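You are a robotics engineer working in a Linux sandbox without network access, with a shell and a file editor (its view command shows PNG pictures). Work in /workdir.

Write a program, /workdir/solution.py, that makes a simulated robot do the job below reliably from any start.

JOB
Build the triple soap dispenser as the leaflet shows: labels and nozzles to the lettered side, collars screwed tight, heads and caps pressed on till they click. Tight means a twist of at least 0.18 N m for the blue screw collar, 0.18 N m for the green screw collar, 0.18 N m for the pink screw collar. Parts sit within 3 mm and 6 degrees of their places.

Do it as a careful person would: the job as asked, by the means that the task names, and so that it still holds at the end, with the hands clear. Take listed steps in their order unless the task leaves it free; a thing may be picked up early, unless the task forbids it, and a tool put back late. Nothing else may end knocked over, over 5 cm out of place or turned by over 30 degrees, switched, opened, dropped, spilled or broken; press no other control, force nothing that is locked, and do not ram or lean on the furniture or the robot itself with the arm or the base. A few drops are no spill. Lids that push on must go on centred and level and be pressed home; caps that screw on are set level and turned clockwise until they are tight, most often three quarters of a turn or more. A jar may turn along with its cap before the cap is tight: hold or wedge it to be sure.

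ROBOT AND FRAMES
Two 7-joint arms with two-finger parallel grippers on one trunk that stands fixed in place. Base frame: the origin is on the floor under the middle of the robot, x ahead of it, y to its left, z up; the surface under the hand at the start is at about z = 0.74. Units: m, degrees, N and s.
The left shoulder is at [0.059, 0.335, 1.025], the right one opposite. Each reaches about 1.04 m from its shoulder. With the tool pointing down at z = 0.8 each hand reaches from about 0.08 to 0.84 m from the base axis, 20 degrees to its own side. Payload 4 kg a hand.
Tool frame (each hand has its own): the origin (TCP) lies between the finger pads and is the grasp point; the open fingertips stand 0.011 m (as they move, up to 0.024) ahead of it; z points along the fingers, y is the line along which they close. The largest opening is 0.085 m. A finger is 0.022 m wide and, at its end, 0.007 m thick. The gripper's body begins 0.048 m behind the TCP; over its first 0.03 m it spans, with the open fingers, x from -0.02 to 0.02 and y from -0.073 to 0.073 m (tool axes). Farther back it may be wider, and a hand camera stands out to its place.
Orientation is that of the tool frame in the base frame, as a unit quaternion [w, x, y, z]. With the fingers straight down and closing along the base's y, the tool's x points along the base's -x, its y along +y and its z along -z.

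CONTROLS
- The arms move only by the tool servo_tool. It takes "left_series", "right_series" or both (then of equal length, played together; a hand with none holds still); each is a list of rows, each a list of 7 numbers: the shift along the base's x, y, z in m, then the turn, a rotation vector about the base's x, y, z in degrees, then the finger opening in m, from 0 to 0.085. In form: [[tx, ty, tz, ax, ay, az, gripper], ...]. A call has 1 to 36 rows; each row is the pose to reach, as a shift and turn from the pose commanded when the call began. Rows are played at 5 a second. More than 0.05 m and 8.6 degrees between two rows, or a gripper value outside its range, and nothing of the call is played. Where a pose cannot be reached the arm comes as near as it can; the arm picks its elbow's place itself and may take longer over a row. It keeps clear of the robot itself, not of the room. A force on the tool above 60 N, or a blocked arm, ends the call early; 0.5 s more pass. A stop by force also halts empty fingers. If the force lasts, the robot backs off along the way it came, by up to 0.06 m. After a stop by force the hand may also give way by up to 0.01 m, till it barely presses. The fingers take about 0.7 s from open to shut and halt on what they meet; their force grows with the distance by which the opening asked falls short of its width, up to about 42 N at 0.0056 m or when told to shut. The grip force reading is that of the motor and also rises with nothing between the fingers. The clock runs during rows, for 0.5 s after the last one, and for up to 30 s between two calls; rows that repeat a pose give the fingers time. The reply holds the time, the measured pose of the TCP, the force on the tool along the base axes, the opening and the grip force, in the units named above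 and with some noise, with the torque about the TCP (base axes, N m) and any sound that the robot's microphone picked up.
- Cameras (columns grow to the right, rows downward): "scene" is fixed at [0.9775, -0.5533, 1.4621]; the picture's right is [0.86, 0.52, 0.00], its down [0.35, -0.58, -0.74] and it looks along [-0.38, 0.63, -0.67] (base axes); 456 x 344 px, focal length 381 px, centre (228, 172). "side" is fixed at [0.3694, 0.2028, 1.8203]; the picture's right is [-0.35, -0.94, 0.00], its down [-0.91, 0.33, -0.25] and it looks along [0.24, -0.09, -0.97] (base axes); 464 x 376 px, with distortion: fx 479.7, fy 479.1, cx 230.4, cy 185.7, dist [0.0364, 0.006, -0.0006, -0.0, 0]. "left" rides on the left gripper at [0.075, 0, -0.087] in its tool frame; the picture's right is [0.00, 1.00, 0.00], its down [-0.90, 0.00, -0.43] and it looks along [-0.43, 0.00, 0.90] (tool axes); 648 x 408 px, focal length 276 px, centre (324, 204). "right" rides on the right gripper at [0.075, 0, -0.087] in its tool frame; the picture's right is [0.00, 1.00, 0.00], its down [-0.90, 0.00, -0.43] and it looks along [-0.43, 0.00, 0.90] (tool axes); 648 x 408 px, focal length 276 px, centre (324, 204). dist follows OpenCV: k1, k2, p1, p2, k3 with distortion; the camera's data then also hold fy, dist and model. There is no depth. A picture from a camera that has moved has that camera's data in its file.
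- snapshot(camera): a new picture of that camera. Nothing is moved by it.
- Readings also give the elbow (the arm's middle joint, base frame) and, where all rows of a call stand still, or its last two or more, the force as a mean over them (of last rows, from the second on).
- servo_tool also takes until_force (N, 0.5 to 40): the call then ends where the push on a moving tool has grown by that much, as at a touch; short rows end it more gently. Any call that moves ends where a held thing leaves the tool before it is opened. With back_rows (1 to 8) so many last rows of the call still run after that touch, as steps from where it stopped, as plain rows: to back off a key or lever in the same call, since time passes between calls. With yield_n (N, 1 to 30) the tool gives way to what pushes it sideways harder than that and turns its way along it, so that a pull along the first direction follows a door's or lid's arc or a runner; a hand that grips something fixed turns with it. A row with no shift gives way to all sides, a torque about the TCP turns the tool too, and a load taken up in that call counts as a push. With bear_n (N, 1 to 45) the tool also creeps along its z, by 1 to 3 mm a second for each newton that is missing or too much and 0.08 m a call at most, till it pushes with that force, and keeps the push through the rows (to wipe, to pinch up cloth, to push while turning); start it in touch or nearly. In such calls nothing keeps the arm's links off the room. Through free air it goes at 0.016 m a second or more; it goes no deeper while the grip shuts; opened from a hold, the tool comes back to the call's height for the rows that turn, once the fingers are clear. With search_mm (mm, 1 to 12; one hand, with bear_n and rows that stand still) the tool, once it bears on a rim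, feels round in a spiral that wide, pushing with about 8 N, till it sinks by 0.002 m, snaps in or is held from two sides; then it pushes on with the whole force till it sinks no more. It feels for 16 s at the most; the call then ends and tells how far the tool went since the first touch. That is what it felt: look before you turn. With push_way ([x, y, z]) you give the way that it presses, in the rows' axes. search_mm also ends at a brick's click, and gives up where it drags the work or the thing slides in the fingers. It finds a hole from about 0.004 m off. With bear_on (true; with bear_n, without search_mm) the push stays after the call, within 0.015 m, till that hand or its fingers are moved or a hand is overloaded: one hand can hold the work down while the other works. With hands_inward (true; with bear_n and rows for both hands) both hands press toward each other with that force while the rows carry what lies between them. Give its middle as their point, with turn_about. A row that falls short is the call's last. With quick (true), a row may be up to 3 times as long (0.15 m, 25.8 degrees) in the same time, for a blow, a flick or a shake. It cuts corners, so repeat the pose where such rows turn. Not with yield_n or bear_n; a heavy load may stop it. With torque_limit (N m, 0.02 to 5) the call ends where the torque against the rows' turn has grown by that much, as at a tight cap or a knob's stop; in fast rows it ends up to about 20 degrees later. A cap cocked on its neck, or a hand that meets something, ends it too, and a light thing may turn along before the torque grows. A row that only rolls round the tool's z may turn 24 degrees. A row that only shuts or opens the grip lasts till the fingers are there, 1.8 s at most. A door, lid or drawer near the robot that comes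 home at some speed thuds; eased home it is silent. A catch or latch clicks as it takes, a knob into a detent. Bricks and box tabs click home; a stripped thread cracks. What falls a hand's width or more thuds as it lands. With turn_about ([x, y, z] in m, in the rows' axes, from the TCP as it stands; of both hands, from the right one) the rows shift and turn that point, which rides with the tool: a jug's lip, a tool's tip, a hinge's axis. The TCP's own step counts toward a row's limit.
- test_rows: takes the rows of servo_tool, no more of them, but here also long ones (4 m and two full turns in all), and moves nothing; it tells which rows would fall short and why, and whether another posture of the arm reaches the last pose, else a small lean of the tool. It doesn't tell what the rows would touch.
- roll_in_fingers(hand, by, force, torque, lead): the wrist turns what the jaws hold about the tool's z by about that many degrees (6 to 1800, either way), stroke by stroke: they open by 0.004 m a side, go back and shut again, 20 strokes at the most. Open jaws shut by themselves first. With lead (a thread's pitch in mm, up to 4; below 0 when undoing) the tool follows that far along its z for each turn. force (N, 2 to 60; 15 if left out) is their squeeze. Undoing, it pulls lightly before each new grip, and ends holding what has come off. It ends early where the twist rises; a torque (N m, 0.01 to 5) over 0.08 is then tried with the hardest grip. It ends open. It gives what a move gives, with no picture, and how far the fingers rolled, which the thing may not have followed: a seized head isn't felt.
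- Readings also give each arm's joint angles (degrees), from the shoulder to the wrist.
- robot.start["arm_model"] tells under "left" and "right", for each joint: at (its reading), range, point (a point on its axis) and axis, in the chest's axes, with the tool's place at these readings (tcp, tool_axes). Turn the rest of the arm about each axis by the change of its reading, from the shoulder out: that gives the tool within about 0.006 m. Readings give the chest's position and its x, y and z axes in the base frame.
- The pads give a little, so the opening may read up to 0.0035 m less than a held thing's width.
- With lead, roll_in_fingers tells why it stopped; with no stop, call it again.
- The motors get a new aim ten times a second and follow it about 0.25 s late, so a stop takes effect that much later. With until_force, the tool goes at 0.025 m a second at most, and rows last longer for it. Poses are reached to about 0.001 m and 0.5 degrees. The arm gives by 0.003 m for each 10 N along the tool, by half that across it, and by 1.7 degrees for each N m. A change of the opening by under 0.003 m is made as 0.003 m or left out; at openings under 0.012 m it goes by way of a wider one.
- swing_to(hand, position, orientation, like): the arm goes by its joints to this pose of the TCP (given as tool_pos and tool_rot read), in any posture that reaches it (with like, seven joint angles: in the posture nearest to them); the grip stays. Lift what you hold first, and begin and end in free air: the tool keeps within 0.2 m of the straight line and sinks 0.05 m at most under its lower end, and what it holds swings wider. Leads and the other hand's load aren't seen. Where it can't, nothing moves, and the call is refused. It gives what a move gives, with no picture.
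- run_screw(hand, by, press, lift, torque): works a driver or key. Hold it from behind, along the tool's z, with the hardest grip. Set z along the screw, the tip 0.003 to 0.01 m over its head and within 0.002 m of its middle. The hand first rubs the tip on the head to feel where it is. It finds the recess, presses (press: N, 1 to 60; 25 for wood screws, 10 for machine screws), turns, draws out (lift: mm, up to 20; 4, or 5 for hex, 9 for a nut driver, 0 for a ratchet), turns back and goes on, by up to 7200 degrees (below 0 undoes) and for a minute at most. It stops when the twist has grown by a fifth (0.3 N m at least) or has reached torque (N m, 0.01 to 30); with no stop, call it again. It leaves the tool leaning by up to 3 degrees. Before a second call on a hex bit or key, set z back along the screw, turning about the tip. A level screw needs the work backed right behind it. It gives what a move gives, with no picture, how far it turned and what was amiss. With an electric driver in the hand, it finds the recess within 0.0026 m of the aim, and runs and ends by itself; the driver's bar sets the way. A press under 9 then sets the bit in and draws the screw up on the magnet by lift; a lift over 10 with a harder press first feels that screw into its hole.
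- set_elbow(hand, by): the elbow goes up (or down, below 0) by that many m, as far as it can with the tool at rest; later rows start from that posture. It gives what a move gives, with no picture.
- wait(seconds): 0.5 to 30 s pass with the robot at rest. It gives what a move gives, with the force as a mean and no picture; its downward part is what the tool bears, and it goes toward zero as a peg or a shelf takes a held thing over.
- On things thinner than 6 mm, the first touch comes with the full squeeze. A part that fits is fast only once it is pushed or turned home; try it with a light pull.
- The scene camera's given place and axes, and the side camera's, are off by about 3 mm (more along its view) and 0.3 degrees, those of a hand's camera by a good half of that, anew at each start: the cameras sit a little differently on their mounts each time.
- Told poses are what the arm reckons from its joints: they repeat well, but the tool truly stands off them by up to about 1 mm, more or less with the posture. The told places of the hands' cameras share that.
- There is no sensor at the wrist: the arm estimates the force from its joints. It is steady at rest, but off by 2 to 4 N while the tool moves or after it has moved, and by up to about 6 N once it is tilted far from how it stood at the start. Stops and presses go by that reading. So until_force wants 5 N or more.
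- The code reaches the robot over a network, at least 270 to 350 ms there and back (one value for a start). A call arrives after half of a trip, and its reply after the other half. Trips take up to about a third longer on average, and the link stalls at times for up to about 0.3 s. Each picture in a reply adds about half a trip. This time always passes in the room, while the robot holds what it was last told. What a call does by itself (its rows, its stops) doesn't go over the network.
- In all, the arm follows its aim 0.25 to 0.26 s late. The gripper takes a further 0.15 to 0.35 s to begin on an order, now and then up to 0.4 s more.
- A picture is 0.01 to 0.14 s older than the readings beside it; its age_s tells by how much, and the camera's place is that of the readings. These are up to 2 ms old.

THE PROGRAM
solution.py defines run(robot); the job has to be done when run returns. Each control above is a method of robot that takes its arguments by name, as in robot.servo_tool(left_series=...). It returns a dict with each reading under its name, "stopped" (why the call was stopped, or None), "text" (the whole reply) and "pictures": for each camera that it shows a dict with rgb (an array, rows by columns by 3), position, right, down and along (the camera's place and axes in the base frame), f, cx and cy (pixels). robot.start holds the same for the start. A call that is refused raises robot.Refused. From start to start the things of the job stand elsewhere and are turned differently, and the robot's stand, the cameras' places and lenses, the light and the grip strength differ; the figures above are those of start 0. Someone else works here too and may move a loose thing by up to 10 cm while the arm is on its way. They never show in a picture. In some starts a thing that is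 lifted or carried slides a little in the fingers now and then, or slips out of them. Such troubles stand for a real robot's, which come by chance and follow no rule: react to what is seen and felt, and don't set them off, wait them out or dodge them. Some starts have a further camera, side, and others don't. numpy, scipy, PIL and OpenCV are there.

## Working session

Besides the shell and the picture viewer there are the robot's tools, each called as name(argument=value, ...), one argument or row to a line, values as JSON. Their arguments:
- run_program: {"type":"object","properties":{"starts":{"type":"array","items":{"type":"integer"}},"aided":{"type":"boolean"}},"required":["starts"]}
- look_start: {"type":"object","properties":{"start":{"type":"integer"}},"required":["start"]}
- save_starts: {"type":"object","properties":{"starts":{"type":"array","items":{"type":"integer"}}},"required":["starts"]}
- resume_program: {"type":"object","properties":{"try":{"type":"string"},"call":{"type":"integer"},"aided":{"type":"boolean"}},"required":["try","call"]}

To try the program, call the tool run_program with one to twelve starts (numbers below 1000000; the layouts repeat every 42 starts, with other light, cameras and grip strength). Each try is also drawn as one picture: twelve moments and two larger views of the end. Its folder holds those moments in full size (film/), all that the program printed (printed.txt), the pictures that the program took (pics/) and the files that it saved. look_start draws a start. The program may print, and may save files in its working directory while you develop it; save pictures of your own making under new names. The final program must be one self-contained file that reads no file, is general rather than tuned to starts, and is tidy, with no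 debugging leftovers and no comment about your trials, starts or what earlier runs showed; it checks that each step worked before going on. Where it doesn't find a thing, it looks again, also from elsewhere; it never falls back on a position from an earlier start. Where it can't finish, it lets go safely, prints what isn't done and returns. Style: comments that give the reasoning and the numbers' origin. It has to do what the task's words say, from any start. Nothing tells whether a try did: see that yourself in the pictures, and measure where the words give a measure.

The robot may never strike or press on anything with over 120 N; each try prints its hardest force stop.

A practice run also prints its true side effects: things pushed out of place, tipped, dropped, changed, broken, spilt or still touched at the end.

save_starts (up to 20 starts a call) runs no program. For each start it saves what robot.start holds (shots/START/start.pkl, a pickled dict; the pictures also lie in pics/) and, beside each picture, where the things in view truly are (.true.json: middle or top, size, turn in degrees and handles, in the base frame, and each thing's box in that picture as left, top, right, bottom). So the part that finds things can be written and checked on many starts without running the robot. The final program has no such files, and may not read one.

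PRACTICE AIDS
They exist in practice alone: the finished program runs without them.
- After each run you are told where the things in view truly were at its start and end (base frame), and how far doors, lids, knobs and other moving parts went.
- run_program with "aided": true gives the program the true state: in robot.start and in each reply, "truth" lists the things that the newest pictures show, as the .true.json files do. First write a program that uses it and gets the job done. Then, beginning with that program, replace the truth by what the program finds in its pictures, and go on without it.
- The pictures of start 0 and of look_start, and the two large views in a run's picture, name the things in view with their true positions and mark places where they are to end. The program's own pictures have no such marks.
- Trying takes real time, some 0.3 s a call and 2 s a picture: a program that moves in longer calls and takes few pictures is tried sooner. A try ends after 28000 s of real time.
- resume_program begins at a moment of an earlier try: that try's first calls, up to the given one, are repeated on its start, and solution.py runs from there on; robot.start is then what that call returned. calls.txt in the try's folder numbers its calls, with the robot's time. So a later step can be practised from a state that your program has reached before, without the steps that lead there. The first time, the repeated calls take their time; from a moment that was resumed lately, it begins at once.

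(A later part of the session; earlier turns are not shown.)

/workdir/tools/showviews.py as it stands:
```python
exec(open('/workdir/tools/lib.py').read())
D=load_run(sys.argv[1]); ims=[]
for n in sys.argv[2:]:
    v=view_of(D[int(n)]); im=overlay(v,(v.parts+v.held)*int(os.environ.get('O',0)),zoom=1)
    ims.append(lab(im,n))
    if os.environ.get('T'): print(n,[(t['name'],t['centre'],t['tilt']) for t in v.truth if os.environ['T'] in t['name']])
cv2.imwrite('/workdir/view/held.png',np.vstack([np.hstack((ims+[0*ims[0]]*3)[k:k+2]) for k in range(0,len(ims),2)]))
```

```bash
cd /workdir && awk '/TAKE yoke/{f=1} f' runs/041_start153/log.txt | grep -v -e travel -e '^ *[0-9]* build' -e '# [0-9]* \(left\|right\) look_at' | cut -c1-190 | head -150
```

```text
   287 TAKE yoke right cost 3.7 tilt 0 0 lean 0 0 roll 149 86
   300 # 35 right take 
   300 refit yoke [ 0.1 -0.5  0.1] 0.78 135
   300 refit cap [-0.1 -0.4  0. ] 1.0 59
   307 # 36 right take 
   307 refit yoke [ 0.1 -0.1  0.1] 0.78 115
   315   reply servo_tool [] ['stopped in row 4 (right hand): the held thing left the tool; the commanded pose is now the measured one']
   315 PRINT Setback: stopped in row 4 (right hand): the held thing left the tool; the commanded pose is now the measured one
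   325 sighting yoke 0.53 [0.409 0.118 0.75 ]
   347 yoke [(0.9, 0.78, 458, 0.51, 21), (0.9, 0.78, 458, 0.51, 21), (0.9, 0.78, 458, 0.51, 21), (0.9, 0.78, 458, 0.51, 21)]
   347 FOUND yoke [0.418 0.152 0.754] 21
   391 lean blue bottle 0.3 0.71 259
   391 lean green bottle 0.4 0.71 261
   391 lean pink bottle 0.6 0.79 237
   391 TAKE cap right cost 0.2 tilt 0 0 lean 0 0 roll 64 61
   413   reply set_elbow ['hand', 'by'] ['right hand out of reach, approached as far as the arm can: row 1']
   413   posture right [53.0, 42.2, -20.2, 71.9, 14.5, 68.2, 106.0] [0.2339, -0.109, 1.338]
   415 # 45 right take 
   415 refit cap [ 0.3 -0.1  0. ] 1.0 57
   415 refit yoke [-0.8  0.2  0. ] 0.77 91
   422 # 46 right take 
   422 refit cap [-0.4  0.1 -0. ] 0.95 59
   434 SET DOWN 0.0
   443 sighting cap 0.71 [0.301 0.09  0.75 ]
   460 cap [(1.25, 0.95, 175, 0.74, 1), (1.25, 0.95, 175, 0.74, 1), (0.79, 0.79, 189, 0.74, 179), (0.79, 0.79, 189, 0.74, 179)]
   460 FOUND cap [0.3   0.09  0.751] 0
   460 DRAG yoke right 0 [0.417 0.153 0.754] [ 0.052 -0.03   0.   ]
   489 sighting yoke 0.61 [0.493 0.226 0.75 ]
   509 yoke [(0.91, 0.78, 419, 0.54, 22), (0.91, 0.78, 419, 0.54, 22), (0.91, 0.78, 419, 0.54, 22), (0.72, 0.58, 398, 0.55, 24)]
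   509 FOUND yoke [0.472 0.122 0.754] 22
   509 DRAG yoke left 0 [0.472 0.122 0.754] [0.   0.06 0.  ]
   541 sighting yoke 0.58 [0.497 0.278 0.75 ]
   557 yoke [(1.02, 0.88, 413, 0.53, 21), (1.02, 0.88, 413, 0.53, 21), (1.02, 0.88, 413, 0.53, 21), (0.98, 0.85, 386, 0.53, 21)]
   557 FOUND yoke [0.474 0.177 0.754] 21
   557 DRAG yoke left 0 [0.474 0.177 0.754] [0.052 0.03  0.   ]
   591 sighting yoke 0.54 [0.541 0.238 0.75 ]
   607 yoke [(0.85, 0.73, 398, 0.48, 21), (0.85, 0.73, 398, 0.48, 21), (0.85, 0.73, 398, 0.48, 21), (0.43, 0.36, 381, 0.27, 58)]
   607 FOUND yoke [0.527 0.206 0.754] 21
   607 DRAG yoke left 0 [0.527 0.206 0.754] [0.052 0.03  0.   ]
   643 sighting yoke 0.56 [0.557 0.134 0.75 ]
   661 yoke [(0.91, 0.81, 384, 0.42, 21), (0.91, 0.81, 384, 0.42, 21), (0.91, 0.81, 384, 0.42, 21), (0.91, 0.81, 384, 0.42, 21)]
   661 FOUND yoke [0.581 0.234 0.754] 21
   661 DRAG yoke left 0 [0.581 0.234 0.754] [-0.06  0.    0.  ]
   698 sighting yoke 0.57 [0.549 0.334 0.75 ]
   716 yoke [(0.77, 0.66, 378, 0.44, 21), (0.77, 0.66, 378, 0.44, 21), (0.77, 0.66, 378, 0.44, 21), (0.77, 0.66, 378, 0.44, 21)]
   716 FOUND yoke [0.521 0.234 0.754] 21
   716 DRAG yoke left 0 [0.521 0.234 0.754] [0.06 0.   0.  ]
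   751 sighting yoke 0.56 [0.577 0.202 0.75 ]
   768 yoke [(0.83, 0.72, 416, 0.47, 21), (0.83, 0.72, 416, 0.47, 21), (0.83, 0.72, 416, 0.47, 21), (0.83, 0.72, 416, 0.47, 21)]
   768 FOUND yoke [0.583 0.234 0.754] 21
   768 DRAG yoke left 0 [0.583 0.234 0.754] [-0.06  0.    0.  ]
   804 sighting yoke 0.6 [0.549 0.338 0.75 ]
   822 yoke [(0.96, 0.85, 349, 0.44, 21), (0.96, 0.85, 349, 0.44, 21), (0.96, 0.85, 349, 0.44, 21), (0.96, 0.85, 349, 0.44, 21)]
   822 FOUND yoke [0.526 0.234 0.754] 21
   822 DRAG yoke left 0 [0.526 0.234 0.754] [0.06 0.   0.  ]
   861 sighting yoke 0.57 [0.581 0.198 0.75 ]
   878 yoke [(0.86, 0.75, 404, 0.43, 21), (0.86, 0.75, 404, 0.43, 21), (0.86, 0.75, 404, 0.43, 21), (0.86, 0.75, 404, 0.43, 21)]
   878 FOUND yoke [0.588 0.233 0.754] 21
   878 DRAG yoke left 0 [0.588 0.233 0.754] [-0.06  0.    0.  ]
   916 sighting yoke 0.61 [0.557 0.334 0.75 ]
   934 yoke [(0.98, 0.86, 346, 0.49, 21), (0.98, 0.86, 346, 0.49, 21), (0.98, 0.86, 346, 0.49, 21), (0.98, 0.86, 346, 0.49, 21)]
   934 FOUND yoke [0.531 0.232 0.754] 21
   934 DRAG yoke left 0 [0.531 0.232 0.754] [0.06 0.   0.  ]
   972 sighting yoke 0.57 [0.561 0.134 0.75 ]
   991 yoke [(0.87, 0.77, 371, 0.41, 21), (0.87, 0.77, 371, 0.41, 21), (0.87, 0.77, 371, 0.41, 21), (0.87, 0.77, 371, 0.41, 21)]
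   991 FOUND yoke [0.59  0.232 0.754] 21
   991 DRAG yoke left 0 [0.59  0.232 0.754] [-0.06  0.    0.  ]
  1030 sighting yoke 0.57 [0.561 0.334 0.75 ]
  1048 yoke [(0.97, 0.85, 335, 0.46, 21), (0.97, 0.85, 335, 0.46, 21), (0.97, 0.85, 335, 0.46, 21), (0.97, 0.85, 335, 0.46, 21)]
  1048 FOUND yoke [0.529 0.231 0.754] 21
  1048 DRAG yoke left 0 [0.529 0.231 0.754] [0.06 0.   0.  ]
  1070   reply set_elbow ['hand', 'by'] ['left hand out of reach, approached as far as the arm can: row 1']
  1070   posture left [-1.8, 29.2, -20.1, 95.4, 12.0, 57.4, 157.5] [0.2632, 0.3418, 1.3931]
  1087 sighting yoke 0.54 [0.561 0.198 0.75 ]
  1105 yoke [(1.03, 0.92, 385, 0.45, 1), (1.03, 0.92, 385, 0.45, 1), (1.03, 0.92, 385, 0.45, 1), (1.03, 0.92, 385, 0.45, 1)]
  1105 FOUND yoke [0.57  0.23  0.745] 0
  1105 TAKE yoke left cost 3.6 tilt -10 -10 lean 0 0 roll 79 158
  1122 # 99 left take 
  1122 refit yoke [0.3 0.3 0.1] 0.89 144
  1130 # 100 left take 
  1130 refit yoke [-0.1  0.4  0.1] 0.83 109
  1133 PRINT Setback: something is in the way of the hand
  1175 lean blue bottle 0.2 0.77 261
  1175 lean green bottle 0.5 0.86 229
  1175 lean pink bottle 0.1 0.88 218
  1175 TAKE yoke left cost 3.7 tilt -10 -10 lean 0 0 roll 271 158
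  1190 # 105 left take 
  1190 refit yoke [-0.9 -1.3 -0.1] 0.86 144
  1198 # 106 left take 
  1198 refit yoke [0. 0. 0.] 0.86 110
  1200 PRINT Setback: something is in the way of the hand
  1200 Traceback (most recent call last):
  File "solution.py", line 2480, in _newwork
    try: _work(self)
         ~~~~~^^^^^^
  File "solution.py", line 1948, in work
    self.persist(self.advance)
    ~~~~~~~~~~~~^^^^^^^^^^^^^^
  File "solution.py", line 1965, in persist
    raise Stuck("it went wrong too often")
<run_path>.Stuck: it went wrong too often

  1200 PRINT Stopped: it went wrong too often. Not done: yoke, left cap, right cap, blue bottle's insert, green bottle's insert, pink bottle's insert, blue collar, green collar, pink collar,
  1206 END cpu 196
```

```bash
cd /workdir && grep -h PRINT runs/041_start15[12456789]/log.txt runs/041_start16*/log.txt | cut -c1-110 ; tail -22 runs/041_start156/log.txt | cut -c1-150
```

```text
   355 PRINT Setback: the stand is not where it was
  1080 PRINT Setback: the blue head is not where it was
  1289 PRINT All parts are fitted.
   180 PRINT Setback: stopped in row 3 (left hand): the held thing left the tool; the commanded pose is now th
   813 PRINT Setback: the green collar is not where it was
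  1302 PRINT All parts are fitted.
  1223 PRINT All parts are fitted.
  1305 PRINT Setback: the pink head has turned
  1389 PRINT All parts are fitted.
  1196 PRINT All parts are fitted.
   420 PRINT Setback: stopped in row 6 (left hand): the held thing left the tool; the commanded pose is now th
  1520 PRINT All parts are fitted.
   268 PRINT Setback: stopped in row 5 (right hand): the held thing left the tool; the commanded pose is now t
   421 PRINT Setback: stopped in row 3 (left hand): the held thing left the tool; the commanded pose is now th
   816 PRINT Setback: stopped in row 4 (left hand): the held thing left the tool; the commanded pose is now th
  1745 PRINT All parts are fitted.
   169 PRINT Setback: something is in the way of the hand
   257 PRINT Setback: the cap is not where it was
  1440 PRINT All parts are fitted.
   449 PRINT Setback: stopped in row 11 (right hand): the held thing left the tool; the commanded pose is now 
  1273 PRINT Setback: the pink head has turned
  1352 PRINT All parts are fitted.
  1206 PRINT All parts are fitted.
  1163 PRINT Setback: the green head is not where it was
  1327 PRINT All parts are fitted.
  1165 travel 15 [0.79  0.79  0.806 0.967] [[0.58, -0.32], [0.59, -0.15], [0.59, 0.01]]
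  1172 # 101 right put 
  1172 in hand 24.1 0.1 [-0.2 -0.4 -0.1  0.1 -0.1 -3.7] 0.69 39
  1172 build [-0.1  0.4 -0.2] 0.71 364
  1172 refit pink collar [-0.1  0.5 -0. ] 0.98 42
  1177 # 102 right enter 
  1177 in hand 24.1 0.1 [-0.3 -0.6 -0.1  0.1 -0.1 -3.4] 0.71 39
  1177 build [ 0.2 -0.1 -0. ] 0.72 697
  1177 refit pink collar [-0.1  0.5  0. ] 0.95 82
  1180 aim [0.1 0.2] [-0.2 -0.1 -0. ]
  1183 TOUCH 0 0.0 [ 0.6 -0.2] [-0.5  0.2  0.9]
  1185 bear 14 [-0.1  0. ] [-1.5 -0.7 12.2] 0.3 False
  1187 bear 18 [-0.4 -0.2] [-3.1 -1.4 17.7] 0.3 False
  1189   reply servo_tool ['bear_n', 'push_way'] ['heard: snap']
  1189 bear 22 [-0.8 -0.4] [-2.6 -1.6 19.7] 1.5 True
  1191 bear 6 [-0.6 -0.4] [0.7 0.6 5.4] 1.3 True
  1196 # 103 right check_place 
  1196 build [0.4 0.1 0. ] 0.75 418
  1196 refit pink head [-0.1 -0.1  0.1] 0.71 82
  1196 FITTED pink head [-0.1 -0.1] 0.1 True
  1196 PRINT All parts are fitted.
  1202 END cpu 47
```

```bash
cd /workdir && export OMP_NUM_THREADS=1 OPENBLAS_NUM_THREADS=1 && grep -n "^ *[0-9]* # " runs/041_start153/log.txt | sed -n '36,64p' | tr '\n' ';' | cut -c1-900; O=0 python3 tools/showviews.py 041_start153 38 39 57 58 100 106; ls runs/041_start156/film | tail -4
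```

```text
140:   300 # 35 right take ;143:   307 # 36 right take ;149:   325 # 37 right look_at ;152:   329 # 38 right look_at ;154:   343 # 39 left look_at ;156:   347 # 40 left look_at ;160:   362 # 41 left look_at ;162:   371 # 42 left look_at ;164:   377 # 43 left look_at ;179:   391 # 44 left look_at ;200:   415 # 45 right take ;203:   422 # 46 right take ;208:   443 # 47 right look_at ;211:   447 # 48 right look_at ;213:   454 # 49 right look_at ;215:   460 # 50 right look_at ;221:   489 # 51 right look_at ;224:   493 # 52 right look_at ;226:   504 # 53 left look_at ;228:   509 # 54 left look_at ;234:   541 # 55 left look_at ;237:   545 # 56 left look_at ;239:   551 # 57 left look_at ;241:   557 # 58 left look_at ;247:   591 # 59 left look_at ;250:   595 # 60 left look_at ;252:   602 # 61 left look_at ;254:   607 # 62 left look_at ;260:   643 # 63 left look_at ;
08_764s.png
09_893s.png
10_1047s.png
11_1202s.png
```

View /workdir/view/held.png

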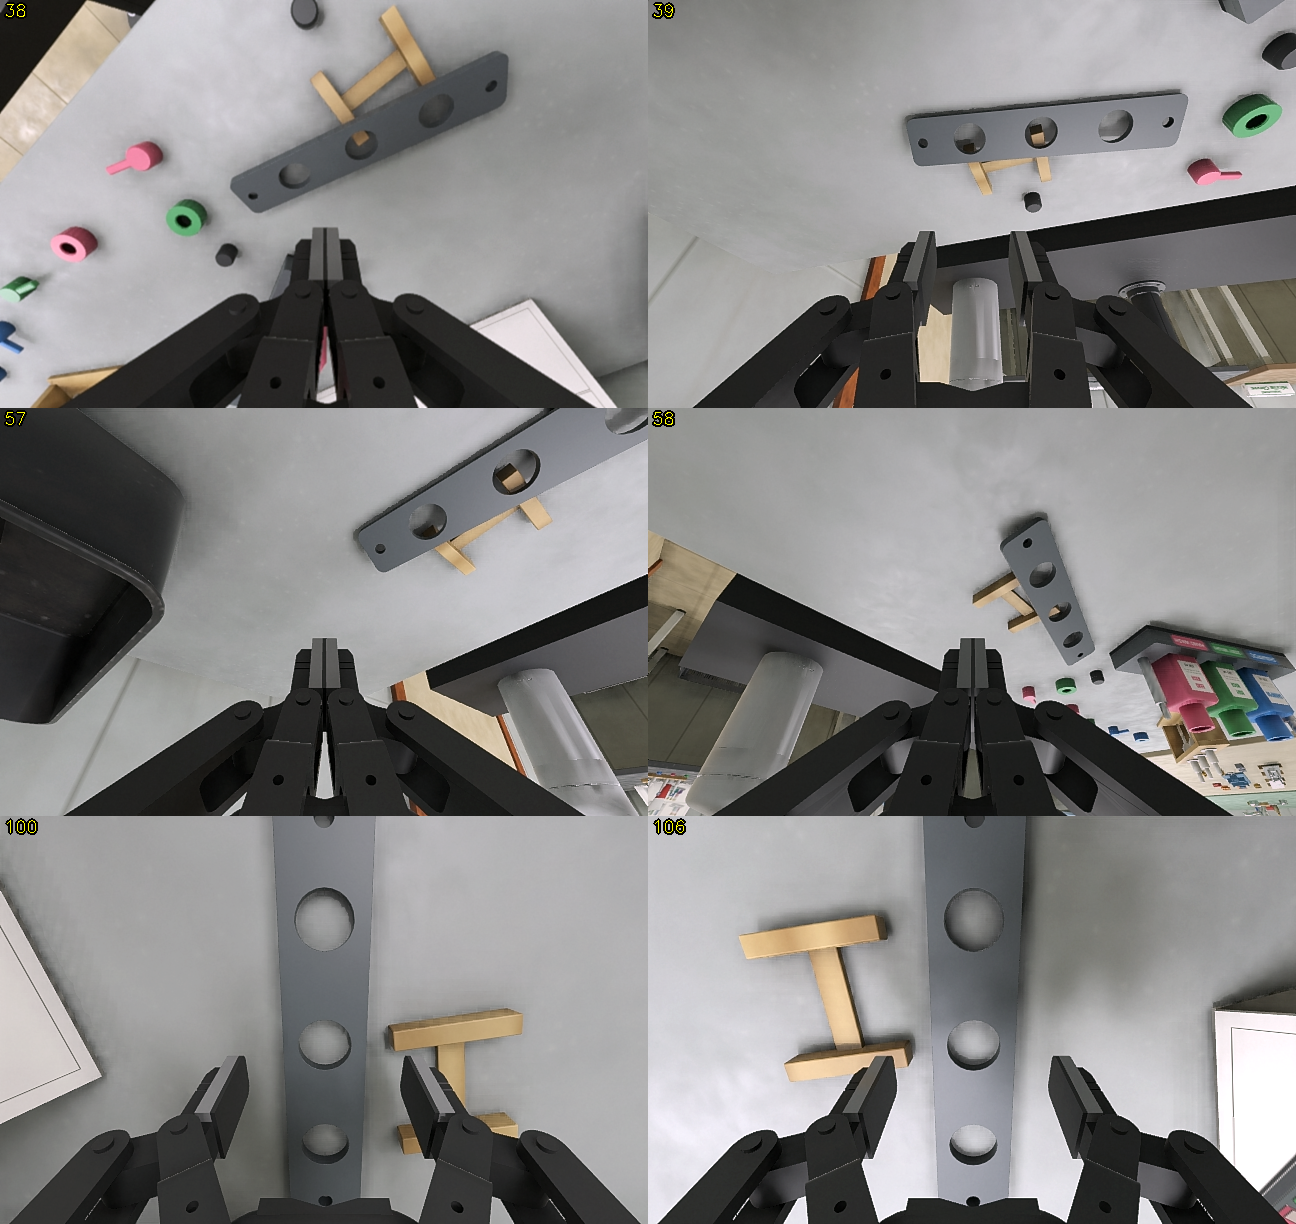

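```bash
cd /workdir && cat src/d_parts.py src/f_find.py
```

```text
# ------------------------------------------------------------------------------------------------
# The parts. Sizes were measured by fitting these shapes to close pictures. A part's frame has its
# origin under its axis; labels and nozzles face its -y, and blue is at the stand's -x.
# ------------------------------------------------------------------------------------------------

TABLE = 0.74                # given with the job
COLOURS = ("blue", "green", "pink")
POCKETS = (-68, 0, 68)      # mm along the stand, in the order of COLOURS
POSTS = (-114, 114)         # likewise; they bear the yoke and its caps
SLOTS = (-50, 0, 50)        # mm along the rack that holds the inserts


class Kind:
    """A shape, how to find it and how to hold it; lengths are given in mm.

    It looks the same again after `period` degrees (0: round). Standing `rest` above the table, it
    is sought by its cross-section at the `levels`, which repeats after `outline_period` degrees.
    After a fall it is sought at the `leans`, in `steps` of degrees for its axis and about that.

    The pads close on its `width` within a `span` of heights, or on its flat sides at the places
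    `flats` along x. Where it stands, the tool's yaw is one of `facets`, at which the pads lie flat on
    it and do not turn it; the fingertips go as `low` as this, and its axis passes `bite` behind them.
    It may be let go on the table at the leans in `rests`."""

    def __init__(self, shape, period=0, rest=0.0, levels=(), outline_period=None,
                 leans=range(0, 181, 30), steps=(30, 30), width=0.0, span=(0, 0), flats=(),
                 facets=range(0, 360, 15), low=0.0, bite=0.0, rests=(0, 30, 90, 180)):
        self.shape, self.period, self.rest, self.levels = shape, period, rest / 1e3, levels
        self.outline_period, self.leans, self.steps = outline_period or period, leans, steps
        self.width, self.span, self.flats, self.facets = width / 1e3, np.divide(span, 1e3), flats, facets
        self.low, self.bite, self.rests = low / 1e3, bite / 1e3, rests
        self.cloud = shape.surface()
        self.middle = self.cloud.mean(axis=0) * (0, 0, 1)
        self.girth = max(s.r + s.half.min() for s in shape.solids)
        self.size = np.linalg.norm(self.cloud - self.middle, axis=1).max()


STAND = Kind(Shape(
    [Prism(3, 0, 29.7, 127, 37, edges="tB", n=60)]
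    + [Prism(7, 29.7, 93.5, x=x, edges="Ts", n=12) for x in POSTS]
    + [Prism(4, 93.5, 113, x=x, edges="s", n=12) for x in POSTS],
    [Prism(0, 8, 29.71, 24.7, 24.7, x=x, edges="tb", n=24) for x in POCKETS]),
    period=360, levels=(2, 29), outline_period=180)
BOTTLE = Kind(Shape(
    [Prism(4.5, 0, 84, 19.2, 19.2), Prism(14, 84, 112.5, edges="TS")],
    [Prism(10.7, 60, 112.51, edges="t")], "hue",
    blind=Shape([Prism(3.5, 20, 70, 16, y=-24)])),      # at a slant, its label would be taken for its outline
    period=360, levels=(3, 83), outline_period=90, leans=(0, 20, 40, 60, 75, 90, 110, 180), steps=(15, 45),
    width=28, span=(85, 112), facets=range(0, 360, 30), low=88, bite=12, rests=(0, 90))
YOKE = Kind(Shape(
    [Prism(6, 0, 8, 121, 18, edges="TB", n=60)],
    [Prism(15.3, -0.01, 8.01, x=x, edges="t", n=20) for x in POCKETS]
    + [Prism(4.8, -0.01, 8.01, x=x, edges="t", n=12) for x in POSTS], "dark"),
    period=180, rest=14, levels=(7,), leans=(0, 12, 25, 45), steps=(15, 6),
    width=48, flats=(0, -68, 68), facets=(0, 180), low=-2, bite=6, rests=(0,))
CAP = Kind(Shape(
    [Prism(10.4, 0, 15.5), Prism(8.6, 15.5, 19, edges="T")],
    [Prism(4.3, -0.01, 13, edges="B", n=12)], "dark"),
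    levels=(1, 15), width=20.8, span=(0, 15.5), low=4, bite=7)
INSERT = Kind(Shape(
    [Prism(3, 0, 44, edges="SB", n=20), Prism(7, 44, 52, edges=""), Prism(9.8, 52, 78, edges="S", n=20),
     Prism(13.4, 78, 80, edges="tB", n=24), Prism(6.9, 80, 102, edges="ts", n=16),
     Prism(3.7, 102, 120, edges="ts", n=12)]),
    leans=(0, 20, 40, 55, 70, 82, 95, 110), steps=(8, 0), width=13.6, span=(80, 102), low=83, bite=9, rests=(82, 55))
COLLAR = Kind(Shape(
    [Prism(17.3, 0, 17.5)],
    [Prism(7.5, 15, 17.51, edges="tB", n=20), Prism(14.7, -0.01, 15.01, edges="B", n=20)], "hue"),
    levels=(1, 17), width=34.6, span=(0, 17.5), low=5, bite=6)
HEAD = Kind(Shape(
    [Prism(11.9, 0, 16.6), Prism(10.7, 16.6, 20, edges="T"), Prism(0.5, 13, 17.5, 3.4, 13.5, y=-22, edges="TB", n=24)],
    [Prism(5.3, -0.01, 12, edges="B", n=12)], "hue"),
    period=360, levels=(15,), width=23.8, span=(0, 16.6), facets=np.arange(11.25, 360, 22.5), low=4, bite=7)
RACK = Kind(Shape(
    [Prism(0.5, 82, 90, 84.5, 24.5, edges="tb", n=40), Prism(0.5, 0, 7, 84.5, 34.5, edges="TB", n=40)]
    + [Prism(0.5, 7, 82, 4, 24.5, x=x, edges="") for x in (-80, 80)], look="hue"), period=180, levels=(5, 89))
LABEL = Kind(Shape([Prism(1, 5, 25, 30, 0.5, y=-40)]))     # on the stand, before each pocket
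TRESTLE = Kind(Shape([Prism(0.5, 0, 14, 5, 36, x=x, edges="") for x in (-34, 34)]), period=180)


class Part:
    """A thing on the table. Its pose is None while its place is not known."""

    def __init__(self, name, kind, pose=None, colour=None):
        self.name, self.kind, self.pose, self.colour = name, kind, pose, colour
        self.last_seen = None       # x and y, while it has no pose
        self.front_known = False    # for labelled parts: whether the pose tells which side has the label
        self.racked = kind is INSERT    # whether it still hangs in the rack

    def lose(self, where):
        self.pose, self.last_seen, self.front_known = None, where[:2], False

    def at(self, pose):
        """A copy, to try out another pose."""
        return Part(self.name, self.kind, pose, self.colour)

    @property
    def middle(self):
        return carry(self.pose, self.kind.middle)

    @property
    def stands(self):
        return lean_of(self.pose) < 0.1

    @property
    def cloud(self):
        return carry(self.pose, self.kind.cloud)


def fingertips(opening):
    """How far ahead of the TCP the tips stand: the fingers swing forward as they close, from 11 to 24 mm."""
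    return float(np.interp(opening, (0.02, 0.045, 0.06, 0.072, 0.085), (0.024, 0.022, 0.019, 0.016, 0.011)))


def gripper_boxes(opening):
    """One half (y > 0) of the gripper as boxes, by low and high corner in the tool frame. Sizes are
    from its description and from pictures that one hand took of the other."""
    w, tip = opening * 500, fingertips(opening) * 1e3
    return np.array([
        [(-11, w, tip - 6), (11, w + 7, tip)],                          # fingertip
        [(-11, w, tip - 44), (11, w + 14, tip - 6)],                    # pad
        [(-18, w, -100), (18, w + 32, tip - 43)],                       # linkage
        [(-18, w, -100), (18, (w + 32 + 70) / 2, -35)],
        [(-20, 0, -100), (20, max(70, w + 32), -48)],                   # palm
        [(-56, 0, -125), (100, 45, -78)],                               # camera and its bracket
        [(-56, 0, -380), (80, 55, -125)]]) / 1e3                        # wrist
# ------------------------------------------------------------------------------------------------
# Finding things on the table
# ------------------------------------------------------------------------------------------------

class Ground:
    """A piece of the table (x and y from, x and y to) as a grid onto which pictures are mapped."""

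    def __init__(self, area, cell):
        self.corner, self.cell = np.array(area[:2]), cell
        self.shape = tuple(int((high - low) / cell) for low, high in zip(area[:2], area[2:]))
        self.xy = self.corner + cell * np.stack(np.mgrid[:self.shape[0], :self.shape[1]], axis=-1)

    def cells(self, xy):
        """The indices for these points; those outside count as on the border."""
        index = np.clip(np.int32((xy - self.corner) / self.cell), 0, np.subtract(self.shape, 1))
        return tuple(np.moveaxis(index, -1, 0))

    def map(self, view, image, z):
        """The image as it would lie on the level plane at this height; 0 where it has nothing."""
        plane = np.array([[0, self.cell, self.corner[0]], [self.cell, 0, self.corner[1]], [0, 0, z], [0, 0, 1]])
        to_picture = view.lens @ (inverse(view.pose) @ plane)[:3]
        mapped = cv2.warpPerspective(image, to_picture, self.shape[::-1], flags=cv2.INTER_LINEAR | cv2.WARP_INVERSE_MAP)
        depth = (self.xy - view.pose[:2, 3]) @ view.pose[:2, 2] + (z - view.pose[2, 3]) * view.pose[2, 2]
        mapped[depth < 0.02] = 0
        return mapped

    def footprints(self, views, image_of, levels, known):
        """Where something stands that shows in image_of(view) at all these heights, as a mean over the
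        views, and where any view sees. The known parts hide what is behind them; near views count most."""
        total, weight = np.zeros((2, *self.shape), np.float32)
        for view in views:
            free = view.open_pixels(known)
            seen = np.min([self.map(view, free, z) for z in levels], axis=0) > 0.9
            seen = seen * (0.1 / (((self.xy - view.pose[:2, 3]) ** 2).sum(axis=2) + 0.1)) ** 2
            total += seen * np.min([self.map(view, image_of(view), z) for z in levels], axis=0)
            weight += seen
        return total / np.maximum(weight, 1e-6), weight > 0.02


def square(xy, margin):
    """The area this far round a spot."""
    return (*(xy - margin), *(xy + margin))


def disc(cells):
    return cv2.getStructuringElement(cv2.MORPH_ELLIPSE, (cells, cells))


def largest_patch(mask):
    """The convex outline of the mask's largest patch, filled."""
    patch = np.zeros(mask.shape, np.uint8)
    outlines = cv2.findContours(np.uint8(mask), cv2.RETR_EXTERNAL, cv2.CHAIN_APPROX_SIMPLE)[0]
    if outlines:
        cv2.fillConvexPoly(patch, cv2.convexHull(max(outlines, key=cv2.contourArea)), 1)
    return patch


class Room:
    """The table's front and right edges, and what stands on it besides the job: the leaflet and the
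    caddy, both in its rear half. It is 0.7 m deep, and about as wide to either side."""

    def __init__(self, views):
        self.ground = ground = Ground((0.12, -0.75, 1.15, 0.75), 0.005)
        x, y = ground.xy[..., 0], ground.xy[..., 1]
        bare = ground.footprints(views, lambda view: view.likeness("bare"), [TABLE], [])[0]
        self.front = float(x[np.argmax(bare[:, np.abs(y[0]) < 0.55].mean(axis=1) > 0.6), 0])
        gap = (bare[(x[:, 0] > self.front) & (x[:, 0] < self.front + 0.3)].mean(axis=0) < 0.3) & (y[0] < -0.5)
        self.right = float(y[0, gap].max(initial=-0.7))
        self.area = (self.front - 0.03, self.right - 0.03, self.front + 0.62, 0.64)

        # Paper reads over 1.17 and the caddy under 0.5; the table's rear half reads 0.7 to 1.05.
        light, seen = ground.footprints(views, lambda view: view.rgb.mean(axis=2), [TABLE], [])
        rear = seen & (x > self.front + 0.33)
        leaflet = largest_patch(cv2.morphologyEx(np.uint8(rear & (light > 1.13)), cv2.MORPH_CLOSE, disc(3)))
        # A dark picture fills one corner of the leaflet, so its patch is squared off.
        breadth = leaflet[:leaflet.any(axis=1).argmax() + 30].max(axis=0)
        leaflet = np.maximum.accumulate(cv2.dilate(leaflet, np.ones((1, 51), np.uint8))) & breadth
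        caddy = largest_patch(cv2.morphologyEx(np.uint8(rear & (light < 0.55)), cv2.MORPH_OPEN, disc(21)))

        def inset(patch):
            return ground.cell * cv2.distanceTransform(patch, cv2.DIST_L2, 3)

        self.gaps = inset(1 - (leaflet | caddy)) - inset(leaflet | caddy)
        # The leaflet leans back by 30 degrees and is 0.26 m high. The caddy's handle is 0.21 m high,
        # and its rim, at 0.11, stands out by 2 cm.
        height = np.maximum(np.minimum(1.73 * ground.cell * np.cumsum(leaflet, axis=0), 0.27) * leaflet,
                            np.minimum(0.12 + inset(caddy), 0.22) * caddy)
        self.height = cv2.dilate(np.float32(height), disc(3))
        rim = [(*xy, TABLE + 0.11) for xy in ground.xy[cv2.dilate(caddy, disc(9)) > cv2.dilate(caddy, disc(5))]]
        spots, tops = ground.xy[::2, ::2], self.height[::2, ::2]
        columns = zip(spots[tops > 0], cv2.erode(tops, disc(3))[tops > 0], tops[tops > 0])
        skin = [(*xy, TABLE + z) for xy, low, top in columns for z in np.arange(top, low - 0.005, -0.01)]
        self.cloud = np.array(rim + skin).reshape(-1, 3)

    def hides(self, point, eye):
        """The share of the line of sight that runs through the leaflet or the caddy."""
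        line = np.linspace(point, eye, 20)
        return float((line[:, 2] < TABLE + self.height[self.ground.cells(line[:, :2])] - 0.02).mean())

    def free(self, xy):
        """How far these points are inside the open part of the table."""
        return np.minimum(self.gaps[self.ground.cells(xy)], (xy - (self.front, self.right)).min(axis=-1))


def candidates(part, views, known, room, area, count=3):
    """Poses at which the part's footprint is filled with its colour and has none around it, with
    that contrast from 0 to 1, the best first."""
    kind = part.kind
    ground = Ground(area, 0.005 if kind.shape.radius > 0.05 else 0.0025)
    levels = [TABLE + kind.rest + z / 1e3 for z in kind.levels]
    filled, seen = ground.footprints(views, lambda view: view.likeness(part.colour), levels, known)
    if kind.shape.radius > 0.05:        # holes, pockets and inserts leave gaps of up to 30 mm in the big parts
        filled = cv2.morphologyEx(filled, cv2.MORPH_CLOSE, disc(7))
    seen = np.float32(seen & (ground.xy > (room.front, room.right)).all(axis=-1))
    size = math.ceil((kind.shape.radius + 0.012) / ground.cell)
    grid = np.stack([*np.mgrid[-size:size + 1, -size:size + 1] * ground.cell, np.zeros((2 * size + 1,) * 2)], axis=-1)
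    solids = [s for s in kind.shape.solids if s.z0 < kind.levels[-1] / 1e3 <= s.z1]
    spacing = math.degrees(0.005 / kind.shape.radius)       # turns the far ends by 5 mm
    best, best_yaw = np.zeros((2, *ground.shape))
    for yaw in np.arange(0, kind.outline_period, spacing) if kind.outline_period else [0.0]:
        distance = np.min([s.flat_distance((grid @ turn((0, 0, yaw)))[..., :2]) for s in solids], axis=0)
        means = []      # of the footprint and of a band round it; at least 0.7 of each has to be in sight
        for zone, unseen in ((distance < -0.001, 0.0), ((distance > 0.002) & (distance < 0.006 + ground.cell), 0.5)):
            zone = np.float32(zone / zone.sum())
            share, found = (cv2.filter2D(image, -1, zone, borderType=cv2.BORDER_CONSTANT)
                            for image in (seen, filled * seen))
            means.append((found + unseen * np.maximum(0.7 - share, 0)) / np.maximum(share, 0.7))
        better = means[0] - means[1] > best
        best[better], best_yaw[better] = (means[0] - means[1])[better], yaw
    best *= room.free(ground.xy) > 0
    found = []
    for _ in range(count):
        peak = np.unravel_index(best.argmax(), best.shape)
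        found.append((float(best[peak]), upright(*ground.xy[peak], TABLE + kind.rest, best_yaw[peak])))
        best[np.linalg.norm(ground.xy - ground.xy[peak], axis=2) < max(0.02, kind.shape.radius / 2)] = 0
    return found


def locate(part, views, known, room, area):
    """Looks for the part standing on the table and sets its pose; tells whether it was found. Each
    view judges by itself, since two of them may disagree by some millimetres about a place."""
    best, yaw = (0.0, None), 8 if part.kind.period else 0
    for contrast, pose in candidates(part, views, known, room, area):
        if contrast > max(0.2, best[0]):
            trial = part.at(pose)
            clearest = sorted(views, key=lambda view: -view.detail(trial.cloud[::5], known))[:3]
            Fit([trial], clearest, known, on_table(0.005, yaw), 0.006 + trial.kind.shape.radius / 20)
            fits = [Fit([trial.at(trial.pose)], [view], known, on_table(0.003, yaw / 4), 0.004) for view in clearest]
            support = sum(fit.support * fit.count for fit in fits) / max(sum(fit.count for fit in fits), 1)
            log(part.name, round(contrast, 2), round(support, 2), np.round(trial.pose[:2, 3], 3))
            if support > 0.45 and contrast * support > best[0]:
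                best = (contrast * support, trial.pose)
    if best[0]:
        part.pose = best[1]
    return best[0] > 0


def sharpness(view, points, normal):
    """How many pixels a centimetre takes up across a patch that faces this way."""
    way = view.pose[:3, 3] - points.mean(axis=0)
    return max(0.0, 0.01 * view.lens[0, 0] * (way @ normal) / length(way) ** 2)


def label_patches(part, pose):
    """Where the labels would be with the part in this pose: points, and the colour that tells. The
    stand has three coloured ones of 56 by 16 mm; a bottle's is white, on a wall of its own colour."""
    def patch(xs, y, zs):
        return carry(pose, np.array([(x, y, z) for x in xs for z in zs]) / 1e3)

    if part.kind is STAND:
        return [(patch(range(x - 20, x + 21, 5), -40.5, (13, 15, 17)), colour) for colour, x in zip(COLOURS, POCKETS)]
    return [(patch(range(-10, 11, 5), -24.2, range(32, 61, 7)), part.colour)]


def label_evidence(part, pose, views, others):
    """Up to 0.7 if the labels show on the -y side of this pose, and down to -0.35 if that side shows
    plain. A side that is unseen, or so deep in shade that it has lost its colour, gives 0."""
    total = weight = 0.0
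    for (points, colour), view in itertools.product(label_patches(part, pose), views):
        pixels, shown = sharpness(view, points, -pose[:3, 1]), view.shows(points, others, but=part)
        if pixels > 1.5 and shown.mean() > 0.5:
            coloured, light = view.tint(colour, points[shown]), view.tint("light", points[shown])
            signs = coloured - 0.25 if part.kind is STAND else 0.65 * light * (1 - coloured) - 0.35 * coloured
            total, weight = total + pixels * signs.mean(), weight + pixels
    return total / max(weight, 4.0)     # under 4 pixels a centimetre in all, it counts for less


def read_front(part, views, others):
    """Turns the pose of a bottle or the stand so that its -y is the labelled side; tells whether
    that side could be made out, by its label or by all the others being plain."""
    sides = [part.pose @ upright(0, 0, 0, yaw) for yaw in range(0, 360, part.kind.outline_period)]
    evidence = [label_evidence(part, pose, views, others) for pose in sides]
    log(part.name, np.round(evidence, 2))
    part.pose = sides[int(np.argmax(evidence))]
    first, second = sorted(evidence)[:-3:-1]
    return first - second > 0.2
```

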